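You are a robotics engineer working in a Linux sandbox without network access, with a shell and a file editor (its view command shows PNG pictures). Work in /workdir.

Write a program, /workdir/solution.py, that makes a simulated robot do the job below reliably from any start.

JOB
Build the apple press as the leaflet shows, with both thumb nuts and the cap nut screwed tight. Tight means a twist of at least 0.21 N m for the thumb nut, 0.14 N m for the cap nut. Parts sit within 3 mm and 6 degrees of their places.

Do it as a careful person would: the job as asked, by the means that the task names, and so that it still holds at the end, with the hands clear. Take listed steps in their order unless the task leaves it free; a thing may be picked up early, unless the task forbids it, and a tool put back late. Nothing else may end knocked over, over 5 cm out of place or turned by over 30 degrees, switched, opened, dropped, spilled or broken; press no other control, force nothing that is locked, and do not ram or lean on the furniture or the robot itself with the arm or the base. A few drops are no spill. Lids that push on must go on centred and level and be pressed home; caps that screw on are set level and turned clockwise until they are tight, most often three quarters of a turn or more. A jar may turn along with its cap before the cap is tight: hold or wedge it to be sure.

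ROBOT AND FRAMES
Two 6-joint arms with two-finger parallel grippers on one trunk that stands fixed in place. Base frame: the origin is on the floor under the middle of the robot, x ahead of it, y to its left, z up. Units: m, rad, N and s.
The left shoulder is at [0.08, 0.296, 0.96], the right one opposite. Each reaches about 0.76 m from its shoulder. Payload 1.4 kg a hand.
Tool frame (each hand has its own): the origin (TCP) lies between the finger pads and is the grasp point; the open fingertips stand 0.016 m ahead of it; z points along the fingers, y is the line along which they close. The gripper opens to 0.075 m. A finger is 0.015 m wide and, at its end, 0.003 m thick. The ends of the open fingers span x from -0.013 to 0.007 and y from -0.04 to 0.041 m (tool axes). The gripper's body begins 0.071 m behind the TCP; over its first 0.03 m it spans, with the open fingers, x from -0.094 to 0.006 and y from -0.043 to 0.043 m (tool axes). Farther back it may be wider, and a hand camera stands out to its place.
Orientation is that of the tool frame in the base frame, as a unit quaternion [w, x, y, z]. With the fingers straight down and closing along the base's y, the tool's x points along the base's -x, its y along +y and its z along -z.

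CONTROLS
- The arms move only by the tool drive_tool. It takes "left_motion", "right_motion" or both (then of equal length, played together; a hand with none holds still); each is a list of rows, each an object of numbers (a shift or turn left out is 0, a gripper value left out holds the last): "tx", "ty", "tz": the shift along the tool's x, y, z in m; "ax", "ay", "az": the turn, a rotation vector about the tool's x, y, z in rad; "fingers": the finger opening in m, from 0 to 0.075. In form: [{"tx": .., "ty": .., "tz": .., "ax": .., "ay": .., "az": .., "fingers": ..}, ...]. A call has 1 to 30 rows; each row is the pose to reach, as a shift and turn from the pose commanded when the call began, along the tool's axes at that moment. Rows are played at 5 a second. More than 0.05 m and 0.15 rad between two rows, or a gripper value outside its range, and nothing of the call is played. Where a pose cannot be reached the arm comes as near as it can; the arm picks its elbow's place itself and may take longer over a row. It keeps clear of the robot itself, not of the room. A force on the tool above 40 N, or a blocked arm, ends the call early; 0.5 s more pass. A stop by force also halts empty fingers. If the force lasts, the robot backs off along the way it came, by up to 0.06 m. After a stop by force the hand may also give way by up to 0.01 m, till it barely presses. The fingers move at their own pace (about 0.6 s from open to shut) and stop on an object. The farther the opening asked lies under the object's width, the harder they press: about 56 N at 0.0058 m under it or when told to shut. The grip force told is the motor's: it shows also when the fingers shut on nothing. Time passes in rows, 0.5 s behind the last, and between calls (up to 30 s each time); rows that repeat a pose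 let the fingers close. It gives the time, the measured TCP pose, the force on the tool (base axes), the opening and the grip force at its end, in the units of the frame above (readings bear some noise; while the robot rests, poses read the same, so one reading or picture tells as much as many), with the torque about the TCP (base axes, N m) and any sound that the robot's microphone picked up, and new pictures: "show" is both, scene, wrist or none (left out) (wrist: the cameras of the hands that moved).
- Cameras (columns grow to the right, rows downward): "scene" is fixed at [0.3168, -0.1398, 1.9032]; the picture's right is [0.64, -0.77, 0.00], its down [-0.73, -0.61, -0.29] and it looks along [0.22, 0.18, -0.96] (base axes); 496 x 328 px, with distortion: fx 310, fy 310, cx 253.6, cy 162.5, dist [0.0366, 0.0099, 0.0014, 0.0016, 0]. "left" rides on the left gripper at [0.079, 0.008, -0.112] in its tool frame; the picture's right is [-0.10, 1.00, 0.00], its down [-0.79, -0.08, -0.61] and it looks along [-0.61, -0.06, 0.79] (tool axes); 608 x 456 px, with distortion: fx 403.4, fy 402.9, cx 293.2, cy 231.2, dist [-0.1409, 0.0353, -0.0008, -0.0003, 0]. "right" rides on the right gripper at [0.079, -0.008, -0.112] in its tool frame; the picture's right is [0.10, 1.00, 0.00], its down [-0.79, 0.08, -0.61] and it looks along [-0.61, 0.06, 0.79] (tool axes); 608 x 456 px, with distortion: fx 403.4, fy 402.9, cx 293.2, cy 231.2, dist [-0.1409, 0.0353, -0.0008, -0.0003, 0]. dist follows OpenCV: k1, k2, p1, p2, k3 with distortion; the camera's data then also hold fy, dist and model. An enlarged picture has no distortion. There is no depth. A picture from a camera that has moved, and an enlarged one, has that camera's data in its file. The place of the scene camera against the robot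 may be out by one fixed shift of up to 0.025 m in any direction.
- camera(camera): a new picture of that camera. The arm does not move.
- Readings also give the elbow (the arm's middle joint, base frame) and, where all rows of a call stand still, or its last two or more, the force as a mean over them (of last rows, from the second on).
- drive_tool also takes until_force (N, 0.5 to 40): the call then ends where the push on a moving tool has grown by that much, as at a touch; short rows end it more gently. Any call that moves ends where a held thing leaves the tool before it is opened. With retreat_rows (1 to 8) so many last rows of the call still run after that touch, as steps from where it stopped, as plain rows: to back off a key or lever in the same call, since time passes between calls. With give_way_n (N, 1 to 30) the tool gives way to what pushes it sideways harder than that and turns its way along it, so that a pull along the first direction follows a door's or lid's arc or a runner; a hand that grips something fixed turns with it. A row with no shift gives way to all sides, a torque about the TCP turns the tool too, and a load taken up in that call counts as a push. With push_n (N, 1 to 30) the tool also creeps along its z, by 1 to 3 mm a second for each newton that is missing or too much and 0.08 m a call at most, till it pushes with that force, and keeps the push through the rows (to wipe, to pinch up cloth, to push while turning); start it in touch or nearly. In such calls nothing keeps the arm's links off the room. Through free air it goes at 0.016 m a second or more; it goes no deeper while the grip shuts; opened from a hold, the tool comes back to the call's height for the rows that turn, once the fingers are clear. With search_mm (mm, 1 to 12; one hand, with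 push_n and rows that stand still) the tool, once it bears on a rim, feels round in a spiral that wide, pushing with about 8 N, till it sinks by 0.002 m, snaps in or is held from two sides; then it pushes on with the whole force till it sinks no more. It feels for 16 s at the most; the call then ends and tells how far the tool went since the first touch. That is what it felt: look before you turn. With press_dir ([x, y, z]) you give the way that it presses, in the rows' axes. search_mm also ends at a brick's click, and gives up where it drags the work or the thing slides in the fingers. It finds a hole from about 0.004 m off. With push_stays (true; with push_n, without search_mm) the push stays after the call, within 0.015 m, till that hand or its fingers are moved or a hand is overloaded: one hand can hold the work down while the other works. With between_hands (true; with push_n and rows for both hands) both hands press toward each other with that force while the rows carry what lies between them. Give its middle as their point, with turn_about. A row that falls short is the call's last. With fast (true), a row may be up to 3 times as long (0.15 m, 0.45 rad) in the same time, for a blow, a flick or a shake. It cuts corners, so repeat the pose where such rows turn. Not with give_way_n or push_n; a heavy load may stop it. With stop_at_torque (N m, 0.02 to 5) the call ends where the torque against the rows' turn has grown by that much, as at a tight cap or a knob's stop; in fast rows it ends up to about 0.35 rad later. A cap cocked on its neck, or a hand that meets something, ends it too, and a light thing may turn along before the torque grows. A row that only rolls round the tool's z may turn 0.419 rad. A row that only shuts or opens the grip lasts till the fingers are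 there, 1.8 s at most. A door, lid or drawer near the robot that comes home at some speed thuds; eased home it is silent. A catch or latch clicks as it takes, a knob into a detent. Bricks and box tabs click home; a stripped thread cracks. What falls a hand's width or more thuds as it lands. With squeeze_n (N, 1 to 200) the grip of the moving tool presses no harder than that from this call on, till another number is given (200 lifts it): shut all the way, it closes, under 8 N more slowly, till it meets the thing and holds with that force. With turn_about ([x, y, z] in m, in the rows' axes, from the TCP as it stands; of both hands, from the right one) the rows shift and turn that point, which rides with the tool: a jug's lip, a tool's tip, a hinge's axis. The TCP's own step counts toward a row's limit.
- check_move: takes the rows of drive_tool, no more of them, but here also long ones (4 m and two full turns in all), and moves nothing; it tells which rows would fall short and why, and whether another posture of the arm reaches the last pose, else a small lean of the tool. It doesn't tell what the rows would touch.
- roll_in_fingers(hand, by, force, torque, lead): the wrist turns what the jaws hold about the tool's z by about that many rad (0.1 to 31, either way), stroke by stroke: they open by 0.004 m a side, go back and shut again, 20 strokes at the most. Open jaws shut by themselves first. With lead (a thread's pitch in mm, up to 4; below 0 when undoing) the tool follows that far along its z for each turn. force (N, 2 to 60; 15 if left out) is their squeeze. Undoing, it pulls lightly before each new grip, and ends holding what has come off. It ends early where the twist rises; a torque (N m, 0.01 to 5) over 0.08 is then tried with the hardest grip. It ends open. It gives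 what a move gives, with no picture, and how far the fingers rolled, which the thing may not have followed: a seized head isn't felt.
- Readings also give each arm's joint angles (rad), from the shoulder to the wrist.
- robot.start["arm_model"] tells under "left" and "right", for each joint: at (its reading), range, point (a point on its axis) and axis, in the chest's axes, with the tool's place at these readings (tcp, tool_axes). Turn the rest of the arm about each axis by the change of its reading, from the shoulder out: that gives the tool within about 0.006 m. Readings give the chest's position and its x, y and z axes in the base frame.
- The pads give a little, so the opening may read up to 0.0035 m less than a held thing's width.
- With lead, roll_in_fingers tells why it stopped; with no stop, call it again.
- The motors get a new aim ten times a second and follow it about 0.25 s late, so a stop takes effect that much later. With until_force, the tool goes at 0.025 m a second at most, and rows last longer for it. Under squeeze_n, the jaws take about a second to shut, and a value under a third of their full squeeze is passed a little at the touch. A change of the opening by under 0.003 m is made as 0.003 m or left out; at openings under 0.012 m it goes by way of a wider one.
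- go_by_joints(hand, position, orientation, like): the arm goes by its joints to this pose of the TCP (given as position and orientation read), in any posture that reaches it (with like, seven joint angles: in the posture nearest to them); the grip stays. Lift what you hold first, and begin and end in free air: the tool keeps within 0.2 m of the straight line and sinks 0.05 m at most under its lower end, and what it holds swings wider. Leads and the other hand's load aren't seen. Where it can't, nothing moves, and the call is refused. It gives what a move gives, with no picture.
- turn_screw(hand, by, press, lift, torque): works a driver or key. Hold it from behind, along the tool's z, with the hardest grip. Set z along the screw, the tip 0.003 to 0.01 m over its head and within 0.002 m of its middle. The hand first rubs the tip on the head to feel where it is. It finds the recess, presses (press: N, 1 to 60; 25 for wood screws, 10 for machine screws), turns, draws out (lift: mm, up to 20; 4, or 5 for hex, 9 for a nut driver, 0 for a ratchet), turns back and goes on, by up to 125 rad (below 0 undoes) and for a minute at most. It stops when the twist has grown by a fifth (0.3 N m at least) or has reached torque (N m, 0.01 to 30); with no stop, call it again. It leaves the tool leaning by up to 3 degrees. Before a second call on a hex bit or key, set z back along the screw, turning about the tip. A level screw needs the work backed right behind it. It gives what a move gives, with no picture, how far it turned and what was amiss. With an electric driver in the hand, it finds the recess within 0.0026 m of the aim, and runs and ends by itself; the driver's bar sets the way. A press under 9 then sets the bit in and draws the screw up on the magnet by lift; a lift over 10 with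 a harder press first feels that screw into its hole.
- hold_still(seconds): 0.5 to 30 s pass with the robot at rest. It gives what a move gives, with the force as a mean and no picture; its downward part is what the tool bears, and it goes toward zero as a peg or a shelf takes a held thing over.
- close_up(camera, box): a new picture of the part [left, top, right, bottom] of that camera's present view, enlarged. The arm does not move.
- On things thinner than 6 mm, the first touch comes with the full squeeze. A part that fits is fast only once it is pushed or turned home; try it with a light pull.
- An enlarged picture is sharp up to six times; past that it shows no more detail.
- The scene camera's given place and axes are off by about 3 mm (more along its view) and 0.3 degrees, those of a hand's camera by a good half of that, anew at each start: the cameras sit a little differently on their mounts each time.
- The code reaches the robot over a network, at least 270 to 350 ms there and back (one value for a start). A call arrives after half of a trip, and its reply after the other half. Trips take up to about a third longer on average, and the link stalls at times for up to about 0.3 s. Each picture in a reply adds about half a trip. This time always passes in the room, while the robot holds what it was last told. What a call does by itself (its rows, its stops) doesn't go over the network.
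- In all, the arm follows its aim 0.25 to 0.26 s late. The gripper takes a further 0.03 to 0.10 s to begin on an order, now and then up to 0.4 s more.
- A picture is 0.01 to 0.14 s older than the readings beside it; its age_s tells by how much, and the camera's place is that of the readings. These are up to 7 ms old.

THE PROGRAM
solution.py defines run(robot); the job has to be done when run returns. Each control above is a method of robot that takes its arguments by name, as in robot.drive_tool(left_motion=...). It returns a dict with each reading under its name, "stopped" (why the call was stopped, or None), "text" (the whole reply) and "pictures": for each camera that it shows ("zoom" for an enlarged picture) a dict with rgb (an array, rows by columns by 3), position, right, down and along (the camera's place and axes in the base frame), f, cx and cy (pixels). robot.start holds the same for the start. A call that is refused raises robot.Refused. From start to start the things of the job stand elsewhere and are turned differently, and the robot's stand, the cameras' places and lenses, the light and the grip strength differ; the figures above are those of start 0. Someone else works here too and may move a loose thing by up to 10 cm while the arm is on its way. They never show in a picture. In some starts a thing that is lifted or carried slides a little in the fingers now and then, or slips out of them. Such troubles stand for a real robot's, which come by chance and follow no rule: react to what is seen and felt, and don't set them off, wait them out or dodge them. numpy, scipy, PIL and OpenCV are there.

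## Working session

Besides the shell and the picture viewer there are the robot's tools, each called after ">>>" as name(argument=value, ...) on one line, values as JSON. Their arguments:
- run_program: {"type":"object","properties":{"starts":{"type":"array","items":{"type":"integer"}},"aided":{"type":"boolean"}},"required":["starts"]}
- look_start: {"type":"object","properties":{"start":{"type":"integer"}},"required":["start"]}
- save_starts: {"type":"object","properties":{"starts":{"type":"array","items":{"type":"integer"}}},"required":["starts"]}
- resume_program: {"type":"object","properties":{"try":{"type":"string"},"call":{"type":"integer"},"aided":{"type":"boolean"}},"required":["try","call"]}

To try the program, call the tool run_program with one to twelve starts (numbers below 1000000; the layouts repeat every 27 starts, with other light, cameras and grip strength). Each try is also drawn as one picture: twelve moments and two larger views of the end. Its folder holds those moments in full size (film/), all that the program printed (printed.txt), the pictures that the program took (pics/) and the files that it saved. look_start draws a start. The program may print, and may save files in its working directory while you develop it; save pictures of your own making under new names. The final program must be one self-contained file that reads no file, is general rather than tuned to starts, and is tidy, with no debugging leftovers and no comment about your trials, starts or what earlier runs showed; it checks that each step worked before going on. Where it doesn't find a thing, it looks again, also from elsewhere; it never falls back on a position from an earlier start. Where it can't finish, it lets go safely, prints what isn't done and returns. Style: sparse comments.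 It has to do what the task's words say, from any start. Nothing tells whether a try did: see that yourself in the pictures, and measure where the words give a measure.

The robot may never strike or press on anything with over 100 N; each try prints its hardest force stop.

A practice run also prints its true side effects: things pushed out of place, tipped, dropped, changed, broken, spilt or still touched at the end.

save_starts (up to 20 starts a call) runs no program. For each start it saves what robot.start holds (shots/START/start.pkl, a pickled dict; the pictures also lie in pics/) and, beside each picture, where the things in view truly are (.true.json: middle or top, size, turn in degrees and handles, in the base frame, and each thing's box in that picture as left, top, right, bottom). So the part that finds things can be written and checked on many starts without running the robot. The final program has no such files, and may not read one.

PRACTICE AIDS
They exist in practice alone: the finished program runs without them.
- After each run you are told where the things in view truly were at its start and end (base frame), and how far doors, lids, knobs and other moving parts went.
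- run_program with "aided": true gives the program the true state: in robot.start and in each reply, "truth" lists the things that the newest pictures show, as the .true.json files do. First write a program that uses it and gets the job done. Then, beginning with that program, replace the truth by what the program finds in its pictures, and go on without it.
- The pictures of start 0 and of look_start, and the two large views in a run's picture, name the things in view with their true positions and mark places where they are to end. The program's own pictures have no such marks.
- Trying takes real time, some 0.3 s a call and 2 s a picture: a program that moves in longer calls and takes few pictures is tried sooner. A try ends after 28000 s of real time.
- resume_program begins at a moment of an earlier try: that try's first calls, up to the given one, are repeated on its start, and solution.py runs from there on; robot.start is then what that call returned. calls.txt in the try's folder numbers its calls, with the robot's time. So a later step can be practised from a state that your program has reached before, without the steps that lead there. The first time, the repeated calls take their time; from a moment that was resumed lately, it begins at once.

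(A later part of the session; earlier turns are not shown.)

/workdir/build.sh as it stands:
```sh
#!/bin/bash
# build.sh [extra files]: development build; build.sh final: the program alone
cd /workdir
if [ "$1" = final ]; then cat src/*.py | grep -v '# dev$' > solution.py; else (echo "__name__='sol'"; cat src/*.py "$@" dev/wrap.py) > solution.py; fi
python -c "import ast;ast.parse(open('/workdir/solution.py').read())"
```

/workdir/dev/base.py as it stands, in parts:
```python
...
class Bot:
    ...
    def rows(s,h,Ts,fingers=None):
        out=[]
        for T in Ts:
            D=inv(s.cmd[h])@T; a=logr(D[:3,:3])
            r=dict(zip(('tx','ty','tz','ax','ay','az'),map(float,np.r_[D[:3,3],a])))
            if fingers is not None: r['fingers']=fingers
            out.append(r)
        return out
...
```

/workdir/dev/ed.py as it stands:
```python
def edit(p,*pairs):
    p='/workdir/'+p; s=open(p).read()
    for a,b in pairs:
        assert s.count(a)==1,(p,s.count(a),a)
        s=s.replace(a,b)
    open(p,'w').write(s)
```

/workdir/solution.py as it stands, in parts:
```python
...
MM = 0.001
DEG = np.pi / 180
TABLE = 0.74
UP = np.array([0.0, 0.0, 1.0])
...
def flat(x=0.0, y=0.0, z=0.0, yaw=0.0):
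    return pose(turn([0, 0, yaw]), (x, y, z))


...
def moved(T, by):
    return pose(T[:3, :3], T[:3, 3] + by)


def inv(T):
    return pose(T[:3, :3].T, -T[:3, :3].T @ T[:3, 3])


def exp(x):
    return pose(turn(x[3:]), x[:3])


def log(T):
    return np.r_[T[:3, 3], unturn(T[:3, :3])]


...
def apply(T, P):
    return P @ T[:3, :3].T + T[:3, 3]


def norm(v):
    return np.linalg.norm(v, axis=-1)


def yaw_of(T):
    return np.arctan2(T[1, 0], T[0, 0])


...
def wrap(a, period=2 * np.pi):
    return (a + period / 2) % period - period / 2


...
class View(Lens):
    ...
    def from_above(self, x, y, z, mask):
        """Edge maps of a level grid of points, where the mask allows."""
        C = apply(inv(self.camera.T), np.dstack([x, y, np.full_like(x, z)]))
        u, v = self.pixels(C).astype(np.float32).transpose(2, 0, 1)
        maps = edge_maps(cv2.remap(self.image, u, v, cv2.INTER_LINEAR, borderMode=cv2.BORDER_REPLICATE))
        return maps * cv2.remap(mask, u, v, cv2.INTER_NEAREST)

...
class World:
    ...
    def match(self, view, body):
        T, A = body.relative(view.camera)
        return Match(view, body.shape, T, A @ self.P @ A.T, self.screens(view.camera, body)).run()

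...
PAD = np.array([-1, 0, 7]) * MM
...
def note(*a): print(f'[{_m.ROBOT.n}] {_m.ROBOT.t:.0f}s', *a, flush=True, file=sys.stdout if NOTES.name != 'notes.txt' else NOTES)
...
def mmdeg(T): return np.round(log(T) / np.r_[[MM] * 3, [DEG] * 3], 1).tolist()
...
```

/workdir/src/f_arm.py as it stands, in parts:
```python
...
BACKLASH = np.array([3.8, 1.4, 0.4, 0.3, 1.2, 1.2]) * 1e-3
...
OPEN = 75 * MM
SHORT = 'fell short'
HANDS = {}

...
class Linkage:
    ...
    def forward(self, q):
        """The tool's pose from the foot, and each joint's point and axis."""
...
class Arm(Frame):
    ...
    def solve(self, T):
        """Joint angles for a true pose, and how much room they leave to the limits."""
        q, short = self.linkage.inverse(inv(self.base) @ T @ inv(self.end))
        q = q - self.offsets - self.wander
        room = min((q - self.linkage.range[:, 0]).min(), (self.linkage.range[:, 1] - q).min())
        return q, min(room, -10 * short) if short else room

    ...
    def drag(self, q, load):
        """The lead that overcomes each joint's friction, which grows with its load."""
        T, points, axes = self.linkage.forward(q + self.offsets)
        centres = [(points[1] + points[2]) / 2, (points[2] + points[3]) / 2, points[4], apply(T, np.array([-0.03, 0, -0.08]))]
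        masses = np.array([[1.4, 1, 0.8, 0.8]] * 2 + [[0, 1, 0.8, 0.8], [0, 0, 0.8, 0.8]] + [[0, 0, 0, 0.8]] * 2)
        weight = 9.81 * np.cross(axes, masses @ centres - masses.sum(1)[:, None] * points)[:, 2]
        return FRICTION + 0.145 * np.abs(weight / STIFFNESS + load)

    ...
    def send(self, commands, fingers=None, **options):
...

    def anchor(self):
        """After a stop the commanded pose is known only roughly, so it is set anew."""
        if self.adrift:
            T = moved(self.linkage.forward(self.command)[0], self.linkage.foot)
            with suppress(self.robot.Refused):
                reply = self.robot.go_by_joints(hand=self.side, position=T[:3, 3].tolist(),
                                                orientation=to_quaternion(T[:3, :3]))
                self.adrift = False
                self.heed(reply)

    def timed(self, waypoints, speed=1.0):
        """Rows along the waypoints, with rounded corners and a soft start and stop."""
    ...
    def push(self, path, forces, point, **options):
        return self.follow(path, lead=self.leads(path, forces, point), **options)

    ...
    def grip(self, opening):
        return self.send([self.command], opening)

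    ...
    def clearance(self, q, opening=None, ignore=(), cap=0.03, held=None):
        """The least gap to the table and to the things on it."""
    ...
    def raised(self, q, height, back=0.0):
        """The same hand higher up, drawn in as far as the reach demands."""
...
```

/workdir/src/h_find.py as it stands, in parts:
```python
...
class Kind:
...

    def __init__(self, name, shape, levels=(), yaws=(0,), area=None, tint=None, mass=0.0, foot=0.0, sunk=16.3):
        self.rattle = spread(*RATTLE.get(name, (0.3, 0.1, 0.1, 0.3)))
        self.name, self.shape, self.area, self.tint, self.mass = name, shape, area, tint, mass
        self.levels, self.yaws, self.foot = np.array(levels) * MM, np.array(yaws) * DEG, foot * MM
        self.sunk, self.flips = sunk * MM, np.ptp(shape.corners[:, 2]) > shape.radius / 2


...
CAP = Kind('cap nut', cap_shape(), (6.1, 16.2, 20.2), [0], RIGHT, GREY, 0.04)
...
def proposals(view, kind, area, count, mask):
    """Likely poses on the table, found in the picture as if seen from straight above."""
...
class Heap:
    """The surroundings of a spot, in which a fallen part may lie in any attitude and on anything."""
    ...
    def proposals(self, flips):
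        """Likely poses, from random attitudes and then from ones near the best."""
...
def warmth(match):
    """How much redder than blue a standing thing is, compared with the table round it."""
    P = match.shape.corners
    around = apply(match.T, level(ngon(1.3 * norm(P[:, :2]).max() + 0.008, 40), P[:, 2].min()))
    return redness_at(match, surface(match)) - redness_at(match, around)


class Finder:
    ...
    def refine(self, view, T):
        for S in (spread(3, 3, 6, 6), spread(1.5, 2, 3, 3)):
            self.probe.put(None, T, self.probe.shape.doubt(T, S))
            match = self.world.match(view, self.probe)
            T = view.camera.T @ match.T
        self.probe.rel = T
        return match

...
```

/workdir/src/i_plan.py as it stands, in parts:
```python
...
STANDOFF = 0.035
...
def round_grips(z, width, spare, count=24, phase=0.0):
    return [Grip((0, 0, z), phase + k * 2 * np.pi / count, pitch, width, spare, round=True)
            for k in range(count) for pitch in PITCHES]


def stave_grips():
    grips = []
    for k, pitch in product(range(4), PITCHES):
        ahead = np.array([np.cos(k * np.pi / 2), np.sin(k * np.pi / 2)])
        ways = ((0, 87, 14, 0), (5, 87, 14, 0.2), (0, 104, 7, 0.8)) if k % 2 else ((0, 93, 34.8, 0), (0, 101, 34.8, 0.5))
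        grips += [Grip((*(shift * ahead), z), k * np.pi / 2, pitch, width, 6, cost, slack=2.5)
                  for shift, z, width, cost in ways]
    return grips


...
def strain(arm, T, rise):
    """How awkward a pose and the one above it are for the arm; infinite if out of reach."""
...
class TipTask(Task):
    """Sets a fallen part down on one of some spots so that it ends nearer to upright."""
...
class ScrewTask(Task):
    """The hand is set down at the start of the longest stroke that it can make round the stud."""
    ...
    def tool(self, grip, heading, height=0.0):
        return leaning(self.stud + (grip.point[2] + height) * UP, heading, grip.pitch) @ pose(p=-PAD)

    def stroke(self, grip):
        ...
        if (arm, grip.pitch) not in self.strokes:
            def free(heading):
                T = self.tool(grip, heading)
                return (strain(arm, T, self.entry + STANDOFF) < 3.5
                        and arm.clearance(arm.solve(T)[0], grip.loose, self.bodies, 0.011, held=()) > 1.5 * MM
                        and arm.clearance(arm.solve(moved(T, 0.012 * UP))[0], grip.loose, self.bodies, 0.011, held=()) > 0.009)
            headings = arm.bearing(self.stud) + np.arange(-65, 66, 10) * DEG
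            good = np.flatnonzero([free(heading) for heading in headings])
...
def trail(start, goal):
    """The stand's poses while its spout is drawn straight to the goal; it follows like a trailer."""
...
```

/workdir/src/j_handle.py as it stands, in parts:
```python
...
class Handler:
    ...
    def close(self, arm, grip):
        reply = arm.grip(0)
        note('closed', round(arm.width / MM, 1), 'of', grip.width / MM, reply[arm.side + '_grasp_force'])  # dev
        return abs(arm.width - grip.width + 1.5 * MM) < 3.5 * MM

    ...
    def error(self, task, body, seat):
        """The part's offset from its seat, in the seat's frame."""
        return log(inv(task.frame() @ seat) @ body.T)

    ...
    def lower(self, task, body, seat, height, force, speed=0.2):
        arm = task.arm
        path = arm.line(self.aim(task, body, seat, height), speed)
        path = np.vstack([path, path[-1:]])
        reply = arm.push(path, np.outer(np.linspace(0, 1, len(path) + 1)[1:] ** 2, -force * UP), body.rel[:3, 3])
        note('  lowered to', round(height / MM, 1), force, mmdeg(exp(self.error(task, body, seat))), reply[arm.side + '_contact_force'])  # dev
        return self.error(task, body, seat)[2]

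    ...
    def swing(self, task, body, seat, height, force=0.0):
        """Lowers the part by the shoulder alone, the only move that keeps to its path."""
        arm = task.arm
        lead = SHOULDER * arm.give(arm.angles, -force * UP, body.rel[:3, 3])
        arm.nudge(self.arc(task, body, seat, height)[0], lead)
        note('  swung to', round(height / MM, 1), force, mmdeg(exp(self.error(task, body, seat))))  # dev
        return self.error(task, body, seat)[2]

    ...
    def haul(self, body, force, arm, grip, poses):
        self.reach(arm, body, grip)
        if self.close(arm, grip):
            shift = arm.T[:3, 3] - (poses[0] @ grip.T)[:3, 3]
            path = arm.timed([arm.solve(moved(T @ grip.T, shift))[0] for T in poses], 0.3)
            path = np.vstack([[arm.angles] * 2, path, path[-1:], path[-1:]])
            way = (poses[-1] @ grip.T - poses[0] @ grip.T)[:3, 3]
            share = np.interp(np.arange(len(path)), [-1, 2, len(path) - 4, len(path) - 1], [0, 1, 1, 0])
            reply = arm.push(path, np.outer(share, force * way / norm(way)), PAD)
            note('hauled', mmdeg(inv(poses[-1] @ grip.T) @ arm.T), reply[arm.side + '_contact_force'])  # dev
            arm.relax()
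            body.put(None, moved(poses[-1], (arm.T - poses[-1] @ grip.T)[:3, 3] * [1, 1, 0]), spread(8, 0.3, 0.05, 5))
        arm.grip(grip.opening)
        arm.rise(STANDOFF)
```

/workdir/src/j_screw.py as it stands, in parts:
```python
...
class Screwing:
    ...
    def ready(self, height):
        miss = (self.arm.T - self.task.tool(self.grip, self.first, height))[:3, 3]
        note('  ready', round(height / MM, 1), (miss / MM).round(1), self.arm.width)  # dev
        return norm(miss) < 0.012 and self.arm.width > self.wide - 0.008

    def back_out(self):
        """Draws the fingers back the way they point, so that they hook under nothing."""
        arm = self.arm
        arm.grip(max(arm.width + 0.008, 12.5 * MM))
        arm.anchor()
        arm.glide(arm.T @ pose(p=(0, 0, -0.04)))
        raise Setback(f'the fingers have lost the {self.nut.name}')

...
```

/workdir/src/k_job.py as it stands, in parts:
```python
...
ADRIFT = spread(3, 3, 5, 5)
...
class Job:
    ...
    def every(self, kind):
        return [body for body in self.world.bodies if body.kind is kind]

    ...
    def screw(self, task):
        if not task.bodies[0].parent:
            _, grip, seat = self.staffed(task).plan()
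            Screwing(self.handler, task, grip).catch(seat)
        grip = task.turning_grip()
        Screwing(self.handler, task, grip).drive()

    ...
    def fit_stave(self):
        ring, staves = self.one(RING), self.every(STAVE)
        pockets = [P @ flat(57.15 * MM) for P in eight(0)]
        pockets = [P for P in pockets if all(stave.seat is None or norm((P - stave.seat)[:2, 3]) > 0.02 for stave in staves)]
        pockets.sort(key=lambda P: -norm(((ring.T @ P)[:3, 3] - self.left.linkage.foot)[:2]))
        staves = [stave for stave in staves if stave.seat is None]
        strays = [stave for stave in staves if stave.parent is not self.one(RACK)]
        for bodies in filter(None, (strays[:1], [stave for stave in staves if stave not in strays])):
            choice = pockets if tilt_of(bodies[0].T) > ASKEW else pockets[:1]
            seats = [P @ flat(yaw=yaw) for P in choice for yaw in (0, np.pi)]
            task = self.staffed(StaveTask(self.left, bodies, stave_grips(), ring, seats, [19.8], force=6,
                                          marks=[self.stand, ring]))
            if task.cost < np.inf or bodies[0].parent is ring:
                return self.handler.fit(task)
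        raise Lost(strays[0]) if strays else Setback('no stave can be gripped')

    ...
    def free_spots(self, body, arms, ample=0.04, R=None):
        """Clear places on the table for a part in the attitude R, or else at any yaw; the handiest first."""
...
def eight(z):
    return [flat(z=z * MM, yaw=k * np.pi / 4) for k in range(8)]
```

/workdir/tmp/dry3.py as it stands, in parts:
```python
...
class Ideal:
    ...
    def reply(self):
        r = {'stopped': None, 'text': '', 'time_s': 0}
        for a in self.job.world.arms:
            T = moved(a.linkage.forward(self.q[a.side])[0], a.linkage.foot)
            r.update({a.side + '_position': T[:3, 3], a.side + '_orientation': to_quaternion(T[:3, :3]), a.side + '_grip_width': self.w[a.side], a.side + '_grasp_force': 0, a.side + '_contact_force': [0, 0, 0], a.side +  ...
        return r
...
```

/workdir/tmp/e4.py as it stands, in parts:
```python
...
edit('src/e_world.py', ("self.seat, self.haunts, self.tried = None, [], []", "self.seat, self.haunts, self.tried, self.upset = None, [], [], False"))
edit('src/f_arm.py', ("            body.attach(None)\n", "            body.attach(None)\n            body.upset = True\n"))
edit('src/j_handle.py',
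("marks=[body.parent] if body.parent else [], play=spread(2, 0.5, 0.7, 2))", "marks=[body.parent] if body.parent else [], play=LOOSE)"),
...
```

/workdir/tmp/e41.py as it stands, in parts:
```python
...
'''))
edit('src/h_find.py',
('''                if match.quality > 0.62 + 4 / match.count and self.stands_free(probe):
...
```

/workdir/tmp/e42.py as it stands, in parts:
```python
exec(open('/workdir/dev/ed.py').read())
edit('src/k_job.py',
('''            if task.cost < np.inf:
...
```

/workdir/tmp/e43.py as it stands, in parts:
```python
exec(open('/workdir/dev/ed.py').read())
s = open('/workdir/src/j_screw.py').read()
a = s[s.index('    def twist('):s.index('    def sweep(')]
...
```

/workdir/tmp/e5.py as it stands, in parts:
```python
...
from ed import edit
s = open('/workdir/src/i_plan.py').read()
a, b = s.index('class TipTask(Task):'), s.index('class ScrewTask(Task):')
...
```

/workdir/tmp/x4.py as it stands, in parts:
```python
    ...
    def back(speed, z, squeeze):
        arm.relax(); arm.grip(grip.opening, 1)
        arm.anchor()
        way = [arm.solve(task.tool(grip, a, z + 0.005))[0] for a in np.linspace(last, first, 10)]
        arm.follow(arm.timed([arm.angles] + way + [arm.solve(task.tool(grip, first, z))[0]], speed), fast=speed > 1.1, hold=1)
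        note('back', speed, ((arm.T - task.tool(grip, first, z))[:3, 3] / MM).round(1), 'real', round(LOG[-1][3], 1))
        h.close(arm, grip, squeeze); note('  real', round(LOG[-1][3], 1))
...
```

```bash
cd /workdir; cat > tmp/e44.py <<'EOF'
exec(open('/workdir/dev/ed.py').read())
edit('src/f_arm.py',
('''    def anchor(self):
        """After a stop the commanded pose is known only roughly, so it is set anew."""
        if self.adrift:
            T = moved(self.linkage.forward(self.command)[0], self.linkage.foot)
''', '''    def anchor(self, command=None):
        """After a stop the commanded pose is known only roughly, so it is set anew."""
        if self.adrift:
            command = self.command if command is None else command
            T = moved(self.linkage.forward(command)[0], self.linkage.foot)
'''),
('''                self.adrift = False
''', '''                self.command, self.adrift = command, False
'''))
edit('src/j_handle.py',
('''        reply = arm.grip(0)
        note('closed', round(arm.width / MM, 1), 'of', grip.width / MM, reply[arm.side + '_grasp_force'])  # dev
''', '''        arm.grip(0)
        note('closed', round(arm.width / MM, 1), 'of', grip.width / MM)  # dev
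'''),
('''        reply = arm.push(path, np.outer(np.linspace(0, 1, len(path) + 1)[1:] ** 2''', '''        arm.push(path, np.outer(np.linspace(0, 1, len(path) + 1)[1:] ** 2'''),
(''', mmdeg(exp(self.error(task, body, seat))), reply[arm.side + '_contact_force'])  # dev''', ''', mmdeg(exp(self.error(task, body, seat))))  # dev'''),
('''            reply = arm.push(path, np.outer(share, force * way / norm(way)), PAD)
            note('hauled', mmdeg(inv(poses[-1] @ grip.T) @ arm.T), reply[arm.side + '_contact_force'])  # dev
''', '''            arm.push(path, np.outer(share, force * way / norm(way)), PAD)
            note('hauled', mmdeg(inv(poses[-1] @ grip.T) @ arm.T), arm.adrift)  # dev
            arm.anchor(arm.q.copy())
'''))
EOF
python tmp/e44.py; ./build.sh final; awk 'length>120 {print NR": "$0}' solution.py; cat src/c_parts.py
```

```text
944:         centres = [(points[1] + points[2]) / 2, (points[2] + points[3]) / 2, points[4], apply(T, np.array([-0.03, 0, -0.08]))]
962:             rows.append(q + load + BACKLASH * self.drive + self.drag(q, load) * (self.friction * self.drive + self.bias))
1027:             motion = [dict(zip(('tx', 'ty', 'tz', 'ax', 'ay', 'az'), map(float, log(origin @ self.linkage.forward(q)[0]))),
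1203:             plans.append([start, *(self.raised(start + t * (goal - start), *move) for t, move in zip(shares, moves)), goal])
1399:         found.append(flat(area[0] + u * cell, area[2] + v * cell, TABLE + kind.foot, kind.yaws[score[:, v, u].argmax()]))
1421:         self.maps = np.concatenate([np.int8(100 * view.from_above(self.x, self.y, TABLE + z, mask)).ravel() for z in levels])
1544:             if match.quality > 0.6 and match.surprise < 6 and (not kind.tint or kind.tint[0] < warmth(match) < kind.tint[1]):
1589:         matches = [self.refine(view, T) for T in Heap(self.world, view, kind.shape, spot, reach, mask).proposals(kind.flips)]
1686:         ways = ((0, 87, 14, 0), (5, 87, 14, 0.2), (0, 104, 7, 0.8)) if k % 2 else ((0, 93, 34.8, 0), (0, 101, 34.8, 0.5))
1842:                         and arm.clearance(arm.solve(moved(T, 0.012 * UP))[0], grip.loose, self.bodies, 0.011, held=()) > 0.009)
1856:                 cost = 0.5 * grip.cost + (grip.pitch > 60 * DEG) + 0.15 * effort + 8 / (first - last) + 0.3 * (self.arm is not present)
1887:     return (max(T[0, 3] - 0.495, 0) / 0.03) ** 2 + (T[1, 3] / 0.035) ** 2 + (wrap(yaw_of(T) + 86 * DEG) / (18 * DEG)) ** 2
1900:     paths = [trail(stand.T, np.array(goal)) for goal in product(np.arange(0.39, 0.52, 0.01), np.arange(-0.06, 0.065, 0.015))]
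2039:         """Where the shoulder alone would bring the part at a height: its turn, the miss, and the joints' bearing on it."""
2295:         return self.arm.timed([self.arm.solve(self.task.tool(self.grip, a, z))[0] for a, z in zip(headings, heights)], speed)
2363:         if not arm.send(forth, 0, fast=True)['stopped'] and not arm.send(back + back[-1:], self.wide, fast=True)['stopped']:
2610:         pockets = [P for P in pockets if all(stave.seat is None or norm((P - stave.seat)[:2, 3]) > 0.02 for stave in staves)]
2640:         stud = max((flat(x, 0, 203 * MM) for x in (-98.5 * MM, 98.5 * MM)), key=lambda T: arm.sign * (self.stand.T @ T)[1, 3])
2658:             self.screw(ScrewTask(self.right, self.every(CAP), round_grips(13.5, 26.5, 9), beam, [flat(z=64 * MM)], [7.2],
2701:                 yield TipTask(arm, [body], holds, None, self.free_spots(body, [arm], 0.09)[::4], [16], force=1, play=ADRIFT)
def stand_shape(floor=39.8, rim=53.5, under=33.1, R=83.7, boss=45.4, boss_z=57.3, top=42.9, top_z=61.2, post=98.5,
                post_r=7.95, shoulder=185, stud=4.8, tip=212, spout=111.5, ear_x=113.2, ear_z=47.6):
    s = Shape()
    s.cylinder(R, under, rim, solid=False)
    s.solid(level(ngon(R, 16), under), level(ngon(R, 16), floor))
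    s.tube(ngon(R, 24), ngon(R - 2.7, 24), floor, rim, skip=(18, 19))
    s.prism(octagon(boss), floor, boss_z)
    s.prism(octagon(boss), boss_z, top_z, octagon(top), ends=(1,), ribs=False)
    for r, n in ((0, 1), (10.5, 6), (21, 12), (31.5, 18)):
        for x, y in ngon(r, n):
            s.circle(1.85, top_z, x, y)
    for side in (-1, 1):
        s.cylinder(post_r, ear_z, shoulder, side * post, ends=(1,))
        s.cylinder(stud, shoulder, tip - 1.5, side * post, ends=())
        s.circle(stud - 1.2, tip, side * post)
        s.prism(rect((ear_x - R) / 2, 15.5, side * (ear_x + R) / 2), 33.6, ear_z)
    s.prism(rect(13, (spout - R) / 2, 0, -(spout + R) / 2), under, 47, ends=(0,))
    for k in range(4):
        leg = np.array([[80, -8.4, 31], [116, -8.4, 4], [116, 8.4, 4], [80, 8.4, 31]])
        leg = apply(flat(yaw=(k + 0.5) * np.pi / 2), leg)
        for i in range(3):
            s.edge(leg[i], leg[i + 1])
        s.solid(leg, leg - [0, 0, 4])
    return s.done()


def ring_shape(out=67.55, inn=46.75, h=19.8, wall=2.7, pw=18.2):
    s = Shape()
    s.tube(octagon(out), octagon(inn), 0, h)
    for half in (out, inn):
        s.loop(octagon(half), 0)
        s.loop(octagon(half), h)
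    for k in range(8):
        s.loop(turned(rect((out - inn) / 2 - wall, pw, (out + inn) / 2), k * np.pi / 4), h)
    return s.done()


def stave_shape(t=6.9, w=17.45, sh=94.5, tt=3.5, ch=106.3, ct=1.3, cw=15.3, h=110, z0=0.0, c=1.0):
    s = Shape()
    s.prism(rect(t, w), z0 + c, sh, ends=(1,))
    s.loop(rect(t - c, w - c), z0)
    s.prism(rect(tt, w), sh, ch, ends=(1,))
    s.prism(rect(tt, w), ch, h, rect(ct, cw), ends=(1,), ribs=False)
    return s.done()


def hoop_shape(out=64.15, inn=61.35, h=25.7):
    s = Shape()
    s.tube(octagon(out), octagon(inn), 0, h)
    for half in (out, inn):
        s.loop(octagon(half), 0)
        s.loop(octagon(half), h)
    return s.done()


def plate_shape(R=47.45, z0=2, z1=14.1, stem=13, collar=13.6, z2=59.3, z3=68, face=12.6, top=68.9):
    s = Shape()
    s.cylinder(R, z0, z1)
    s.solid(level(ngon(R - z0), 0), level(ngon(R - z0), z1 + 0.9))
    s.cylinder(stem, z1 + 0.9, z2, ends=())
    s.cylinder(collar, z2, z3, ends=(0,))
    s.circle(face, top)
    return s.done()


def beam_shape(L=115.1, w=15, h=16.9, hole=98.5, hr=5.8, hub=20.1, hub0=-0.7, hub1=19.3, sr=7.9, s0=-36, s1=49.5,
               sq=5, sq1=61, st=4, top=71.2):
    s = Shape()
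    s.prism(rect(L, w), 0, h)
    for side in (-1, 1):
        s.circle(hr, h, side * hole)
    s.cylinder(hub, hub0, hub1)
    s.cylinder(sr, s0, s1, ends=())
    s.prism(rect(sq, sq), s1, sq1, ends=(1,))
    s.cylinder(st, sq1, top - 1, ends=())
    s.circle(st - 1.2, top)
    return s.done()


def wheel_shape(R=48.9, r=5.85, z=6.8, hub=16, face=14.5, h=14, sq=5.55):
    s = Shape()
    s.tori.append((R * MM, r * MM, z * MM))
    s.tube(ngon(R + 0.75 * r, 16), ngon(R - 0.65 * r, 16), z - 0.65 * r, z + 0.65 * r)
    s.cylinder(hub, 1, h - 1.4)
    s.circle(face, h)
    s.loop(rect(sq, sq), h)
    for k in range(4):
        base, top = (turned(rect((R - r - hub) / 2 - 1, w, (R - r + hub) / 2), k * np.pi / 2) for w in (3.5, 2.7))
        for spoke, height in ((base, 4.1), (top, 9.95)):
            s.edge(*level(spoke[:2], height))
            s.edge(*level(spoke[2:], height))
        s.solid(level(base, 4.1), level(base, 8.3), level(top, 9.95))
    return s.done()


def nut_shape(neck=10.8, R=14.75, z0=5.5, z1=16, top=14.1, h=17, hole=5.3):
    s = Shape()
    s.cylinder(neck, 0, z0, ends=(0,))
    s.cylinder(R, z0, z1, ends=(0,))
    s.circle(top, h)
    s.circle(hole, 0)
    s.circle(hole, h)
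    return s.done()


def cap_shape(neck=10, R=13.45, z0=6.1, z1=16.2, r2=12.5, z2=17.2, r3=10, z3=20.2):
    s = Shape()
    s.cylinder(neck, 0, z0, ends=(0,))
    s.cylinder(R, z0, z1)
    s.circle(r2, z2)
    s.circle(r3, z3)
    s.solid(level(ngon(11), z1), level(ngon(r3 - 0.5), z3 - 0.3), level(ngon(4), 22.5))
    return s.done()


def rack_shape(L=99.5, w=63, h=10, ox=13.3, oy=23.6, ix=8.8, iy=19.3, top=26.3):
    s = Shape()
    s.prism(rect(L, w), 0, h)
    for x, y in SLOTS / MM:
        s.prism(rect(ox, oy, x, y), h, top, ends=(1,), ribs=False)
        s.loop(rect(ix, iy, x, y), top)
    return s.done()


def rest_shape(L=79.5, w=27, h=12, x=66.2, cx=7.8, cy=23.3, top=57.5):
    s = Shape()
    s.prism(rect(L, w), 0, h)
    for side in (-1, 1):
        s.prism(rect(cx, cy, side * x), h, top)
    return s.done()


def hand_shape(opening):
    s = Shape()
    for side in (-1, 1):
        def finger(*P):
            return (np.array(P, float) + [0, opening / 2, 0]) * [1, side, 1]
        tip, heel, tip_back = (7.4, -0.8, 11.4), (-4.4, -0.8, 11.4), (7.4, 2.1, 11.4)
        knee, root, root_back = (8.2, 6.3, -15.4), (8.6, 1.6, -48), (8.6, 19.6, -48)
        for a, b in ((tip, root), (tip_back, knee), (knee, root_back), (heel, (-39.9, 1, -27)), (tip, heel)):
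            s.edge(*finger(a, b))
        waist = (knee, (8.2, 1, -15.4), (-29, 0, -15.4), (-29, 4.3, -15.4))
        s.solid(finger(tip, heel, tip_back, (-4.4, 2.1, 11.4), (1.5, 0, 15.5), (-2, 0, 15.5), *waist))
        s.solid(finger(root, root_back, (-60, 1, -48), (-60, 19.6, -48), *waist))
        s.solid(finger(*level(rect(51.5, 10.5, -42.5, 10.5), -48), *level(rect(51.5, 13, -42.5, 13), -66)))
    s.solid(level(rect(51, 45, -43), -58), level(rect(51, 45, -43), -85))
    return s.done()


SLOTS = np.array([[x, y] for y in (-35, 35) for x in (-75, -25, 25, 75)]) * MM
```

```bash
cd /workdir; cat > tmp/e45.py <<'EOF'
exec(open('/workdir/dev/ed.py').read())
edit('src/f_arm.py',
('''        centres = [(points[1] + points[2]) / 2, (points[2] + points[3]) / 2, points[4], apply(T, np.array([-0.03, 0, -0.08]))]
''', '''        centres = [*(points[1:3] + points[2:4]) / 2, points[4], apply(T, np.array([-0.03, 0, -0.08]))]
'''),
('''            rows.append(q + load + BACKLASH * self.drive + self.drag(q, load) * (self.friction * self.drive + self.bias))
''', '''            drag = self.drag(q, load) * (self.friction * self.drive + self.bias)
            rows.append(q + load + BACKLASH * self.drive + drag)
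'''),
('''            motion = [dict(zip(('tx', 'ty', 'tz', 'ax', 'ay', 'az'), map(float, log(origin @ self.linkage.forward(q)[0]))),
                           **opening) for q, opening in zip(rows[i:i + 30], openings[i:])]
''', '''            motion = [dict(zip(ROW_KEYS, log(origin @ self.linkage.forward(q)[0]).tolist()), **opening)
                      for q, opening in zip(rows[i:i + 30], openings[i:])]
'''),
('''SHORT = 'fell short'
''', '''ROW_KEYS = 'tx', 'ty', 'tz', 'ax', 'ay', 'az'
SHORT = 'fell short'
'''),
('''            plans.append([start, *(self.raised(start + t * (goal - start), *move) for t, move in zip(shares, moves)), goal])
''', '''            waypoints = [self.raised(start + t * (goal - start), *move) for t, move in zip(shares, moves)]
            plans.append([start, *waypoints, goal])
'''))
edit('src/h_find.py',
('''        found.append(flat(area[0] + u * cell, area[2] + v * cell, TABLE + kind.foot, kind.yaws[score[:, v, u].argmax()]))
''', '''        yaw = kind.yaws[score[:, v, u].argmax()]
        found.append(flat(area[0] + u * cell, area[2] + v * cell, TABLE + kind.foot, yaw))
'''),
('''        self.maps = np.concatenate([np.int8(100 * view.from_above(self.x, self.y, TABLE + z, mask)).ravel() for z in levels])
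''', '''        self.maps = np.ravel([np.int8(100 * view.from_above(self.x, self.y, TABLE + z, mask)) for z in levels])
'''),
('''            if match.quality > 0.6 and match.surprise < 6 and (not kind.tint or kind.tint[0] < warmth(match) < kind.tint[1]):
''', '''            if match.quality > 0.6 and match.surprise < 6 and kind.tint[0] < warmth(match) < kind.tint[1]:
'''),
('''area=None, tint=None, mass=0.0, foot=0.0, sunk=16.3):''', '''area=None, tint=(-9, 9), mass=0.0, foot=0.0, sunk=16.3):'''),
('''        matches = [self.refine(view, T) for T in Heap(self.world, view, kind.shape, spot, reach, mask).proposals(kind.flips)]
''', '''        heap = Heap(self.world, view, kind.shape, spot, reach, mask)
        matches = [self.refine(view, T) for T in heap.proposals(kind.flips)]
'''))
edit('src/i_plan.py',
('''        ways = ((0, 87, 14, 0), (5, 87, 14, 0.2), (0, 104, 7, 0.8)) if k % 2 else ((0, 93, 34.8, 0), (0, 101, 34.8, 0.5))
''', ''),
('''                  for shift, z, width, cost in ways]
''', '''                  for shift, z, width, cost in (by_faces if k % 2 else by_edges)]
'''),
('''def stave_grips():
    grips = []
''', '''def stave_grips():
    by_faces = (0, 87, 14, 0), (5, 87, 14, 0.2), (0, 104, 7, 0.8)
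    by_edges = (0, 93, 34.8, 0), (0, 101, 34.8, 0.5)
    grips = []
'''),
('''            def free(heading):
                T = self.tool(grip, heading)
                return (strain(arm, T, self.entry + STANDOFF) < 3.5
                        and arm.clearance(arm.solve(T)[0], grip.loose, self.bodies, 0.011, held=()) > 1.5 * MM
                        and arm.clearance(arm.solve(moved(T, 0.012 * UP))[0], grip.loose, self.bodies, 0.011, held=()) > 0.009)
''', '''            def gap(T):
                return arm.clearance(arm.solve(T)[0], grip.loose, self.bodies, 0.011, held=())

            def free(heading):
                T = self.tool(grip, heading)
                return (strain(arm, T, self.entry + STANDOFF) < 3.5
                        and gap(T) > 1.5 * MM and gap(moved(T, 0.012 * UP)) > 9 * MM)

'''),
('''                cost = 0.5 * grip.cost + (grip.pitch > 60 * DEG) + 0.15 * effort + 8 / (first - last) + 0.3 * (self.arm is not present)
                options.append((cost, self.arm, grip))
''', '''                cost = 0.5 * grip.cost + (grip.pitch > 60 * DEG) + 0.15 * effort + 8 / (first - last)
                options.append((cost + 0.3 * (self.arm is not present), self.arm, grip))
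'''),
('''    return (max(T[0, 3] - 0.495, 0) / 0.03) ** 2 + (T[1, 3] / 0.035) ** 2 + (wrap(yaw_of(T) + 86 * DEG) / (18 * DEG)) ** 2
''', '''    far, aside, askew = max(T[0, 3] - 0.495, 0), T[1, 3], wrap(yaw_of(T) + 86 * DEG)
    return (far / 0.03) ** 2 + (aside / 0.035) ** 2 + (askew / (18 * DEG)) ** 2
'''),
('''    paths = [trail(stand.T, np.array(goal)) for goal in product(np.arange(0.39, 0.52, 0.01), np.arange(-0.06, 0.065, 0.015))]
''', '''    goals = product(np.arange(0.39, 0.52, 0.01), np.arange(-0.06, 0.065, 0.015))
    paths = [trail(stand.T, np.array(goal)) for goal in goals]
'''))
edit('src/j_handle.py',
('''"""Where the shoulder alone would bring the part at a height: its turn, the miss, and the joints' bearing on it."""''',
 '''"""The shoulder's turn that brings the part to a height, the miss there, and how the joints bear on it."""'''))
edit('src/j_screw.py',
('''        return self.arm.timed([self.arm.solve(self.task.tool(self.grip, a, z))[0] for a, z in zip(headings, heights)], speed)
''', '''        poses = [self.task.tool(self.grip, heading, height) for heading, height in zip(headings, heights)]
        return self.arm.timed([self.arm.solve(T)[0] for T in poses], speed)
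'''),
('''        if not arm.send(forth, 0, fast=True)['stopped'] and not arm.send(back + back[-1:], self.wide, fast=True)['stopped']:
            if self.ready(height):
                return
        self.back_out()
''', '''        if (arm.send(forth, 0, fast=True)['stopped'] or arm.send(back + back[-1:], self.wide, fast=True)['stopped']
                or not self.ready(height)):
            self.back_out()
'''))
edit('src/k_job.py',
('''        pockets = [P @ flat(57.15 * MM) for P in eight(0)]
        pockets = [P for P in pockets if all(stave.seat is None or norm((P - stave.seat)[:2, 3]) > 0.02 for stave in staves)]
''', '''        filled = [stave.seat for stave in staves if stave.seat is not None]
        pockets = [P @ flat(57.15 * MM) for P in eight(0)]
        pockets = [P for P in pockets if all(norm((P - seat)[:2, 3]) > 0.02 for seat in filled)]
'''),
('''        stud = max((flat(x, 0, 203 * MM) for x in (-98.5 * MM, 98.5 * MM)), key=lambda T: arm.sign * (self.stand.T @ T)[1, 3])
''', '''        studs = [flat(side * 98.5 * MM, 0, 203 * MM) for side in (-1, 1)]
        stud = max(studs, key=lambda T: arm.sign * (self.stand.T @ T)[1, 3])
'''),
('''            self.screw(ScrewTask(self.right, self.every(CAP), round_grips(13.5, 26.5, 9), beam, [flat(z=64 * MM)], [7.2],
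                                 thread=1.25, torque=0.14, marks=[self.stand, beam, wheel]))
''', '''            self.screw(ScrewTask(self.right, self.every(CAP), round_grips(13.5, 26.5, 9), beam, [flat(z=64 * MM)],
                                 [7.2], thread=1.25, torque=0.14, marks=[self.stand, beam, wheel]))
'''),
('''                yield TipTask(arm, [body], holds, None, self.free_spots(body, [arm], 0.09)[::4], [16], force=1, play=ADRIFT)
''', '''                spots = self.free_spots(body, [arm], 0.09)[::4]
                yield TipTask(arm, [body], holds, None, spots, [16], force=1, play=ADRIFT)
'''))
EOF
python tmp/e45.py; cat > build.sh <<'EOF'
#!/bin/bash
# build.sh [extra files]: development build; build.sh final: the program alone
cd /workdir
if [ "$1" = final ]; then cat src/*.py | grep -v '# dev$' | python -c "
import re,sys
s=sys.stdin.read()
s=re.sub(r'\n+(# -{20,})', r'\n\n\n\1', s); s=re.sub(r'\n{4,}', '\n\n\n', s); s=re.sub(r'(# -{20,} [^\n]*)\n+(class |def )', r'\1\n\n\2', s)
sys.stdout.write(s.rstrip()+'\n')" > solution.py; else (echo "__name__='sol'"; cat src/*.py "$@" dev/wrap.py) > solution.py; fi
python -c "import ast;ast.parse(open('/workdir/solution.py').read())"
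EOF
./build.sh final; awk 'length>120 {print NR": "$0}' solution.py; python tmp/undef.py | grep -v "unused local"; ./go.sh clear; cd tmp/w1; timeout 280 python ../dry3.py 041_start103 look 3 | tail -2;  timeout 280 python ../dry3.py 041_start103 beam 1 | tail -2
```

```text
unused top ['run']
unused methods []
unread attrs []
[37] 0s   placed stave [0.0, 0.0, 0.0, 0.0, 0.0, 0.0]
cpu 3.4837134329999984
[50] 0s   drive_tool: None 
cpu 5.184064566
```

```bash
cd /workdir/tmp/w1; timeout 400 python ../rum1.py nut,"thumb nut",plate 0 1 2>&1 | tail -8 | cut -c1-200
```

```text
28 501 plate 0 13s *5 t1 q0.73 0.73 e7.0 s1.0 | *13 t19 q0.67 0.67 e4.7 s1.0 | 15 t1 q0.62 0.63 e4.1 s1.0 | 16 t25 q0.63 0.62 e3.3 s1.0
35 423 plate 0 12s *10 t0 q0.70 0.69 e5.9 s1.0 | *7 t18 q0.68 0.69 e5.2 s1.0 | 43 t144 q0.73 0.70 e4.5 s1.0 | *13 t31 q0.66 0.64 e3.8 s1.0
39 143 plate 0 13s *5 t1 q0.69 0.69 e5.6 s1.0 | 44 t141 q0.73 0.71 e4.8 s1.0 | 42 t140 q0.73 0.71 e4.7 s1.0 | *12 t19 q0.66 0.66 e4.3 s1.0
44 463 plate 0 13s *13 t0 q0.72 0.72 e6.6 s1.0 | *13 t0 q0.69 0.70 e5.9 s1.0 | 22 t48 q0.55 0.56 e1.9 s1.0 | *12 t21 q0.55 0.55 e1.6 s1.0
48 471 plate 0 13s *6 t0 q0.72 0.72 e6.5 s1.0 | 43 t147 q0.79 0.76 e5.6 s1.0 | *12 t17 q0.71 0.71 e5.5 s1.0 | 45 t149 q0.75 0.74 e5.1 s1.0
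52 457 plate 0 14s *4 t1 q0.72 0.72 e6.7 s1.0 | *3 t1 q0.71 0.71 e6.5 s1.0 | 36 t172 q0.74 0.74 e6.1 s1.0 | *11 t17 q0.65 0.66 e4.3 s1.0
```

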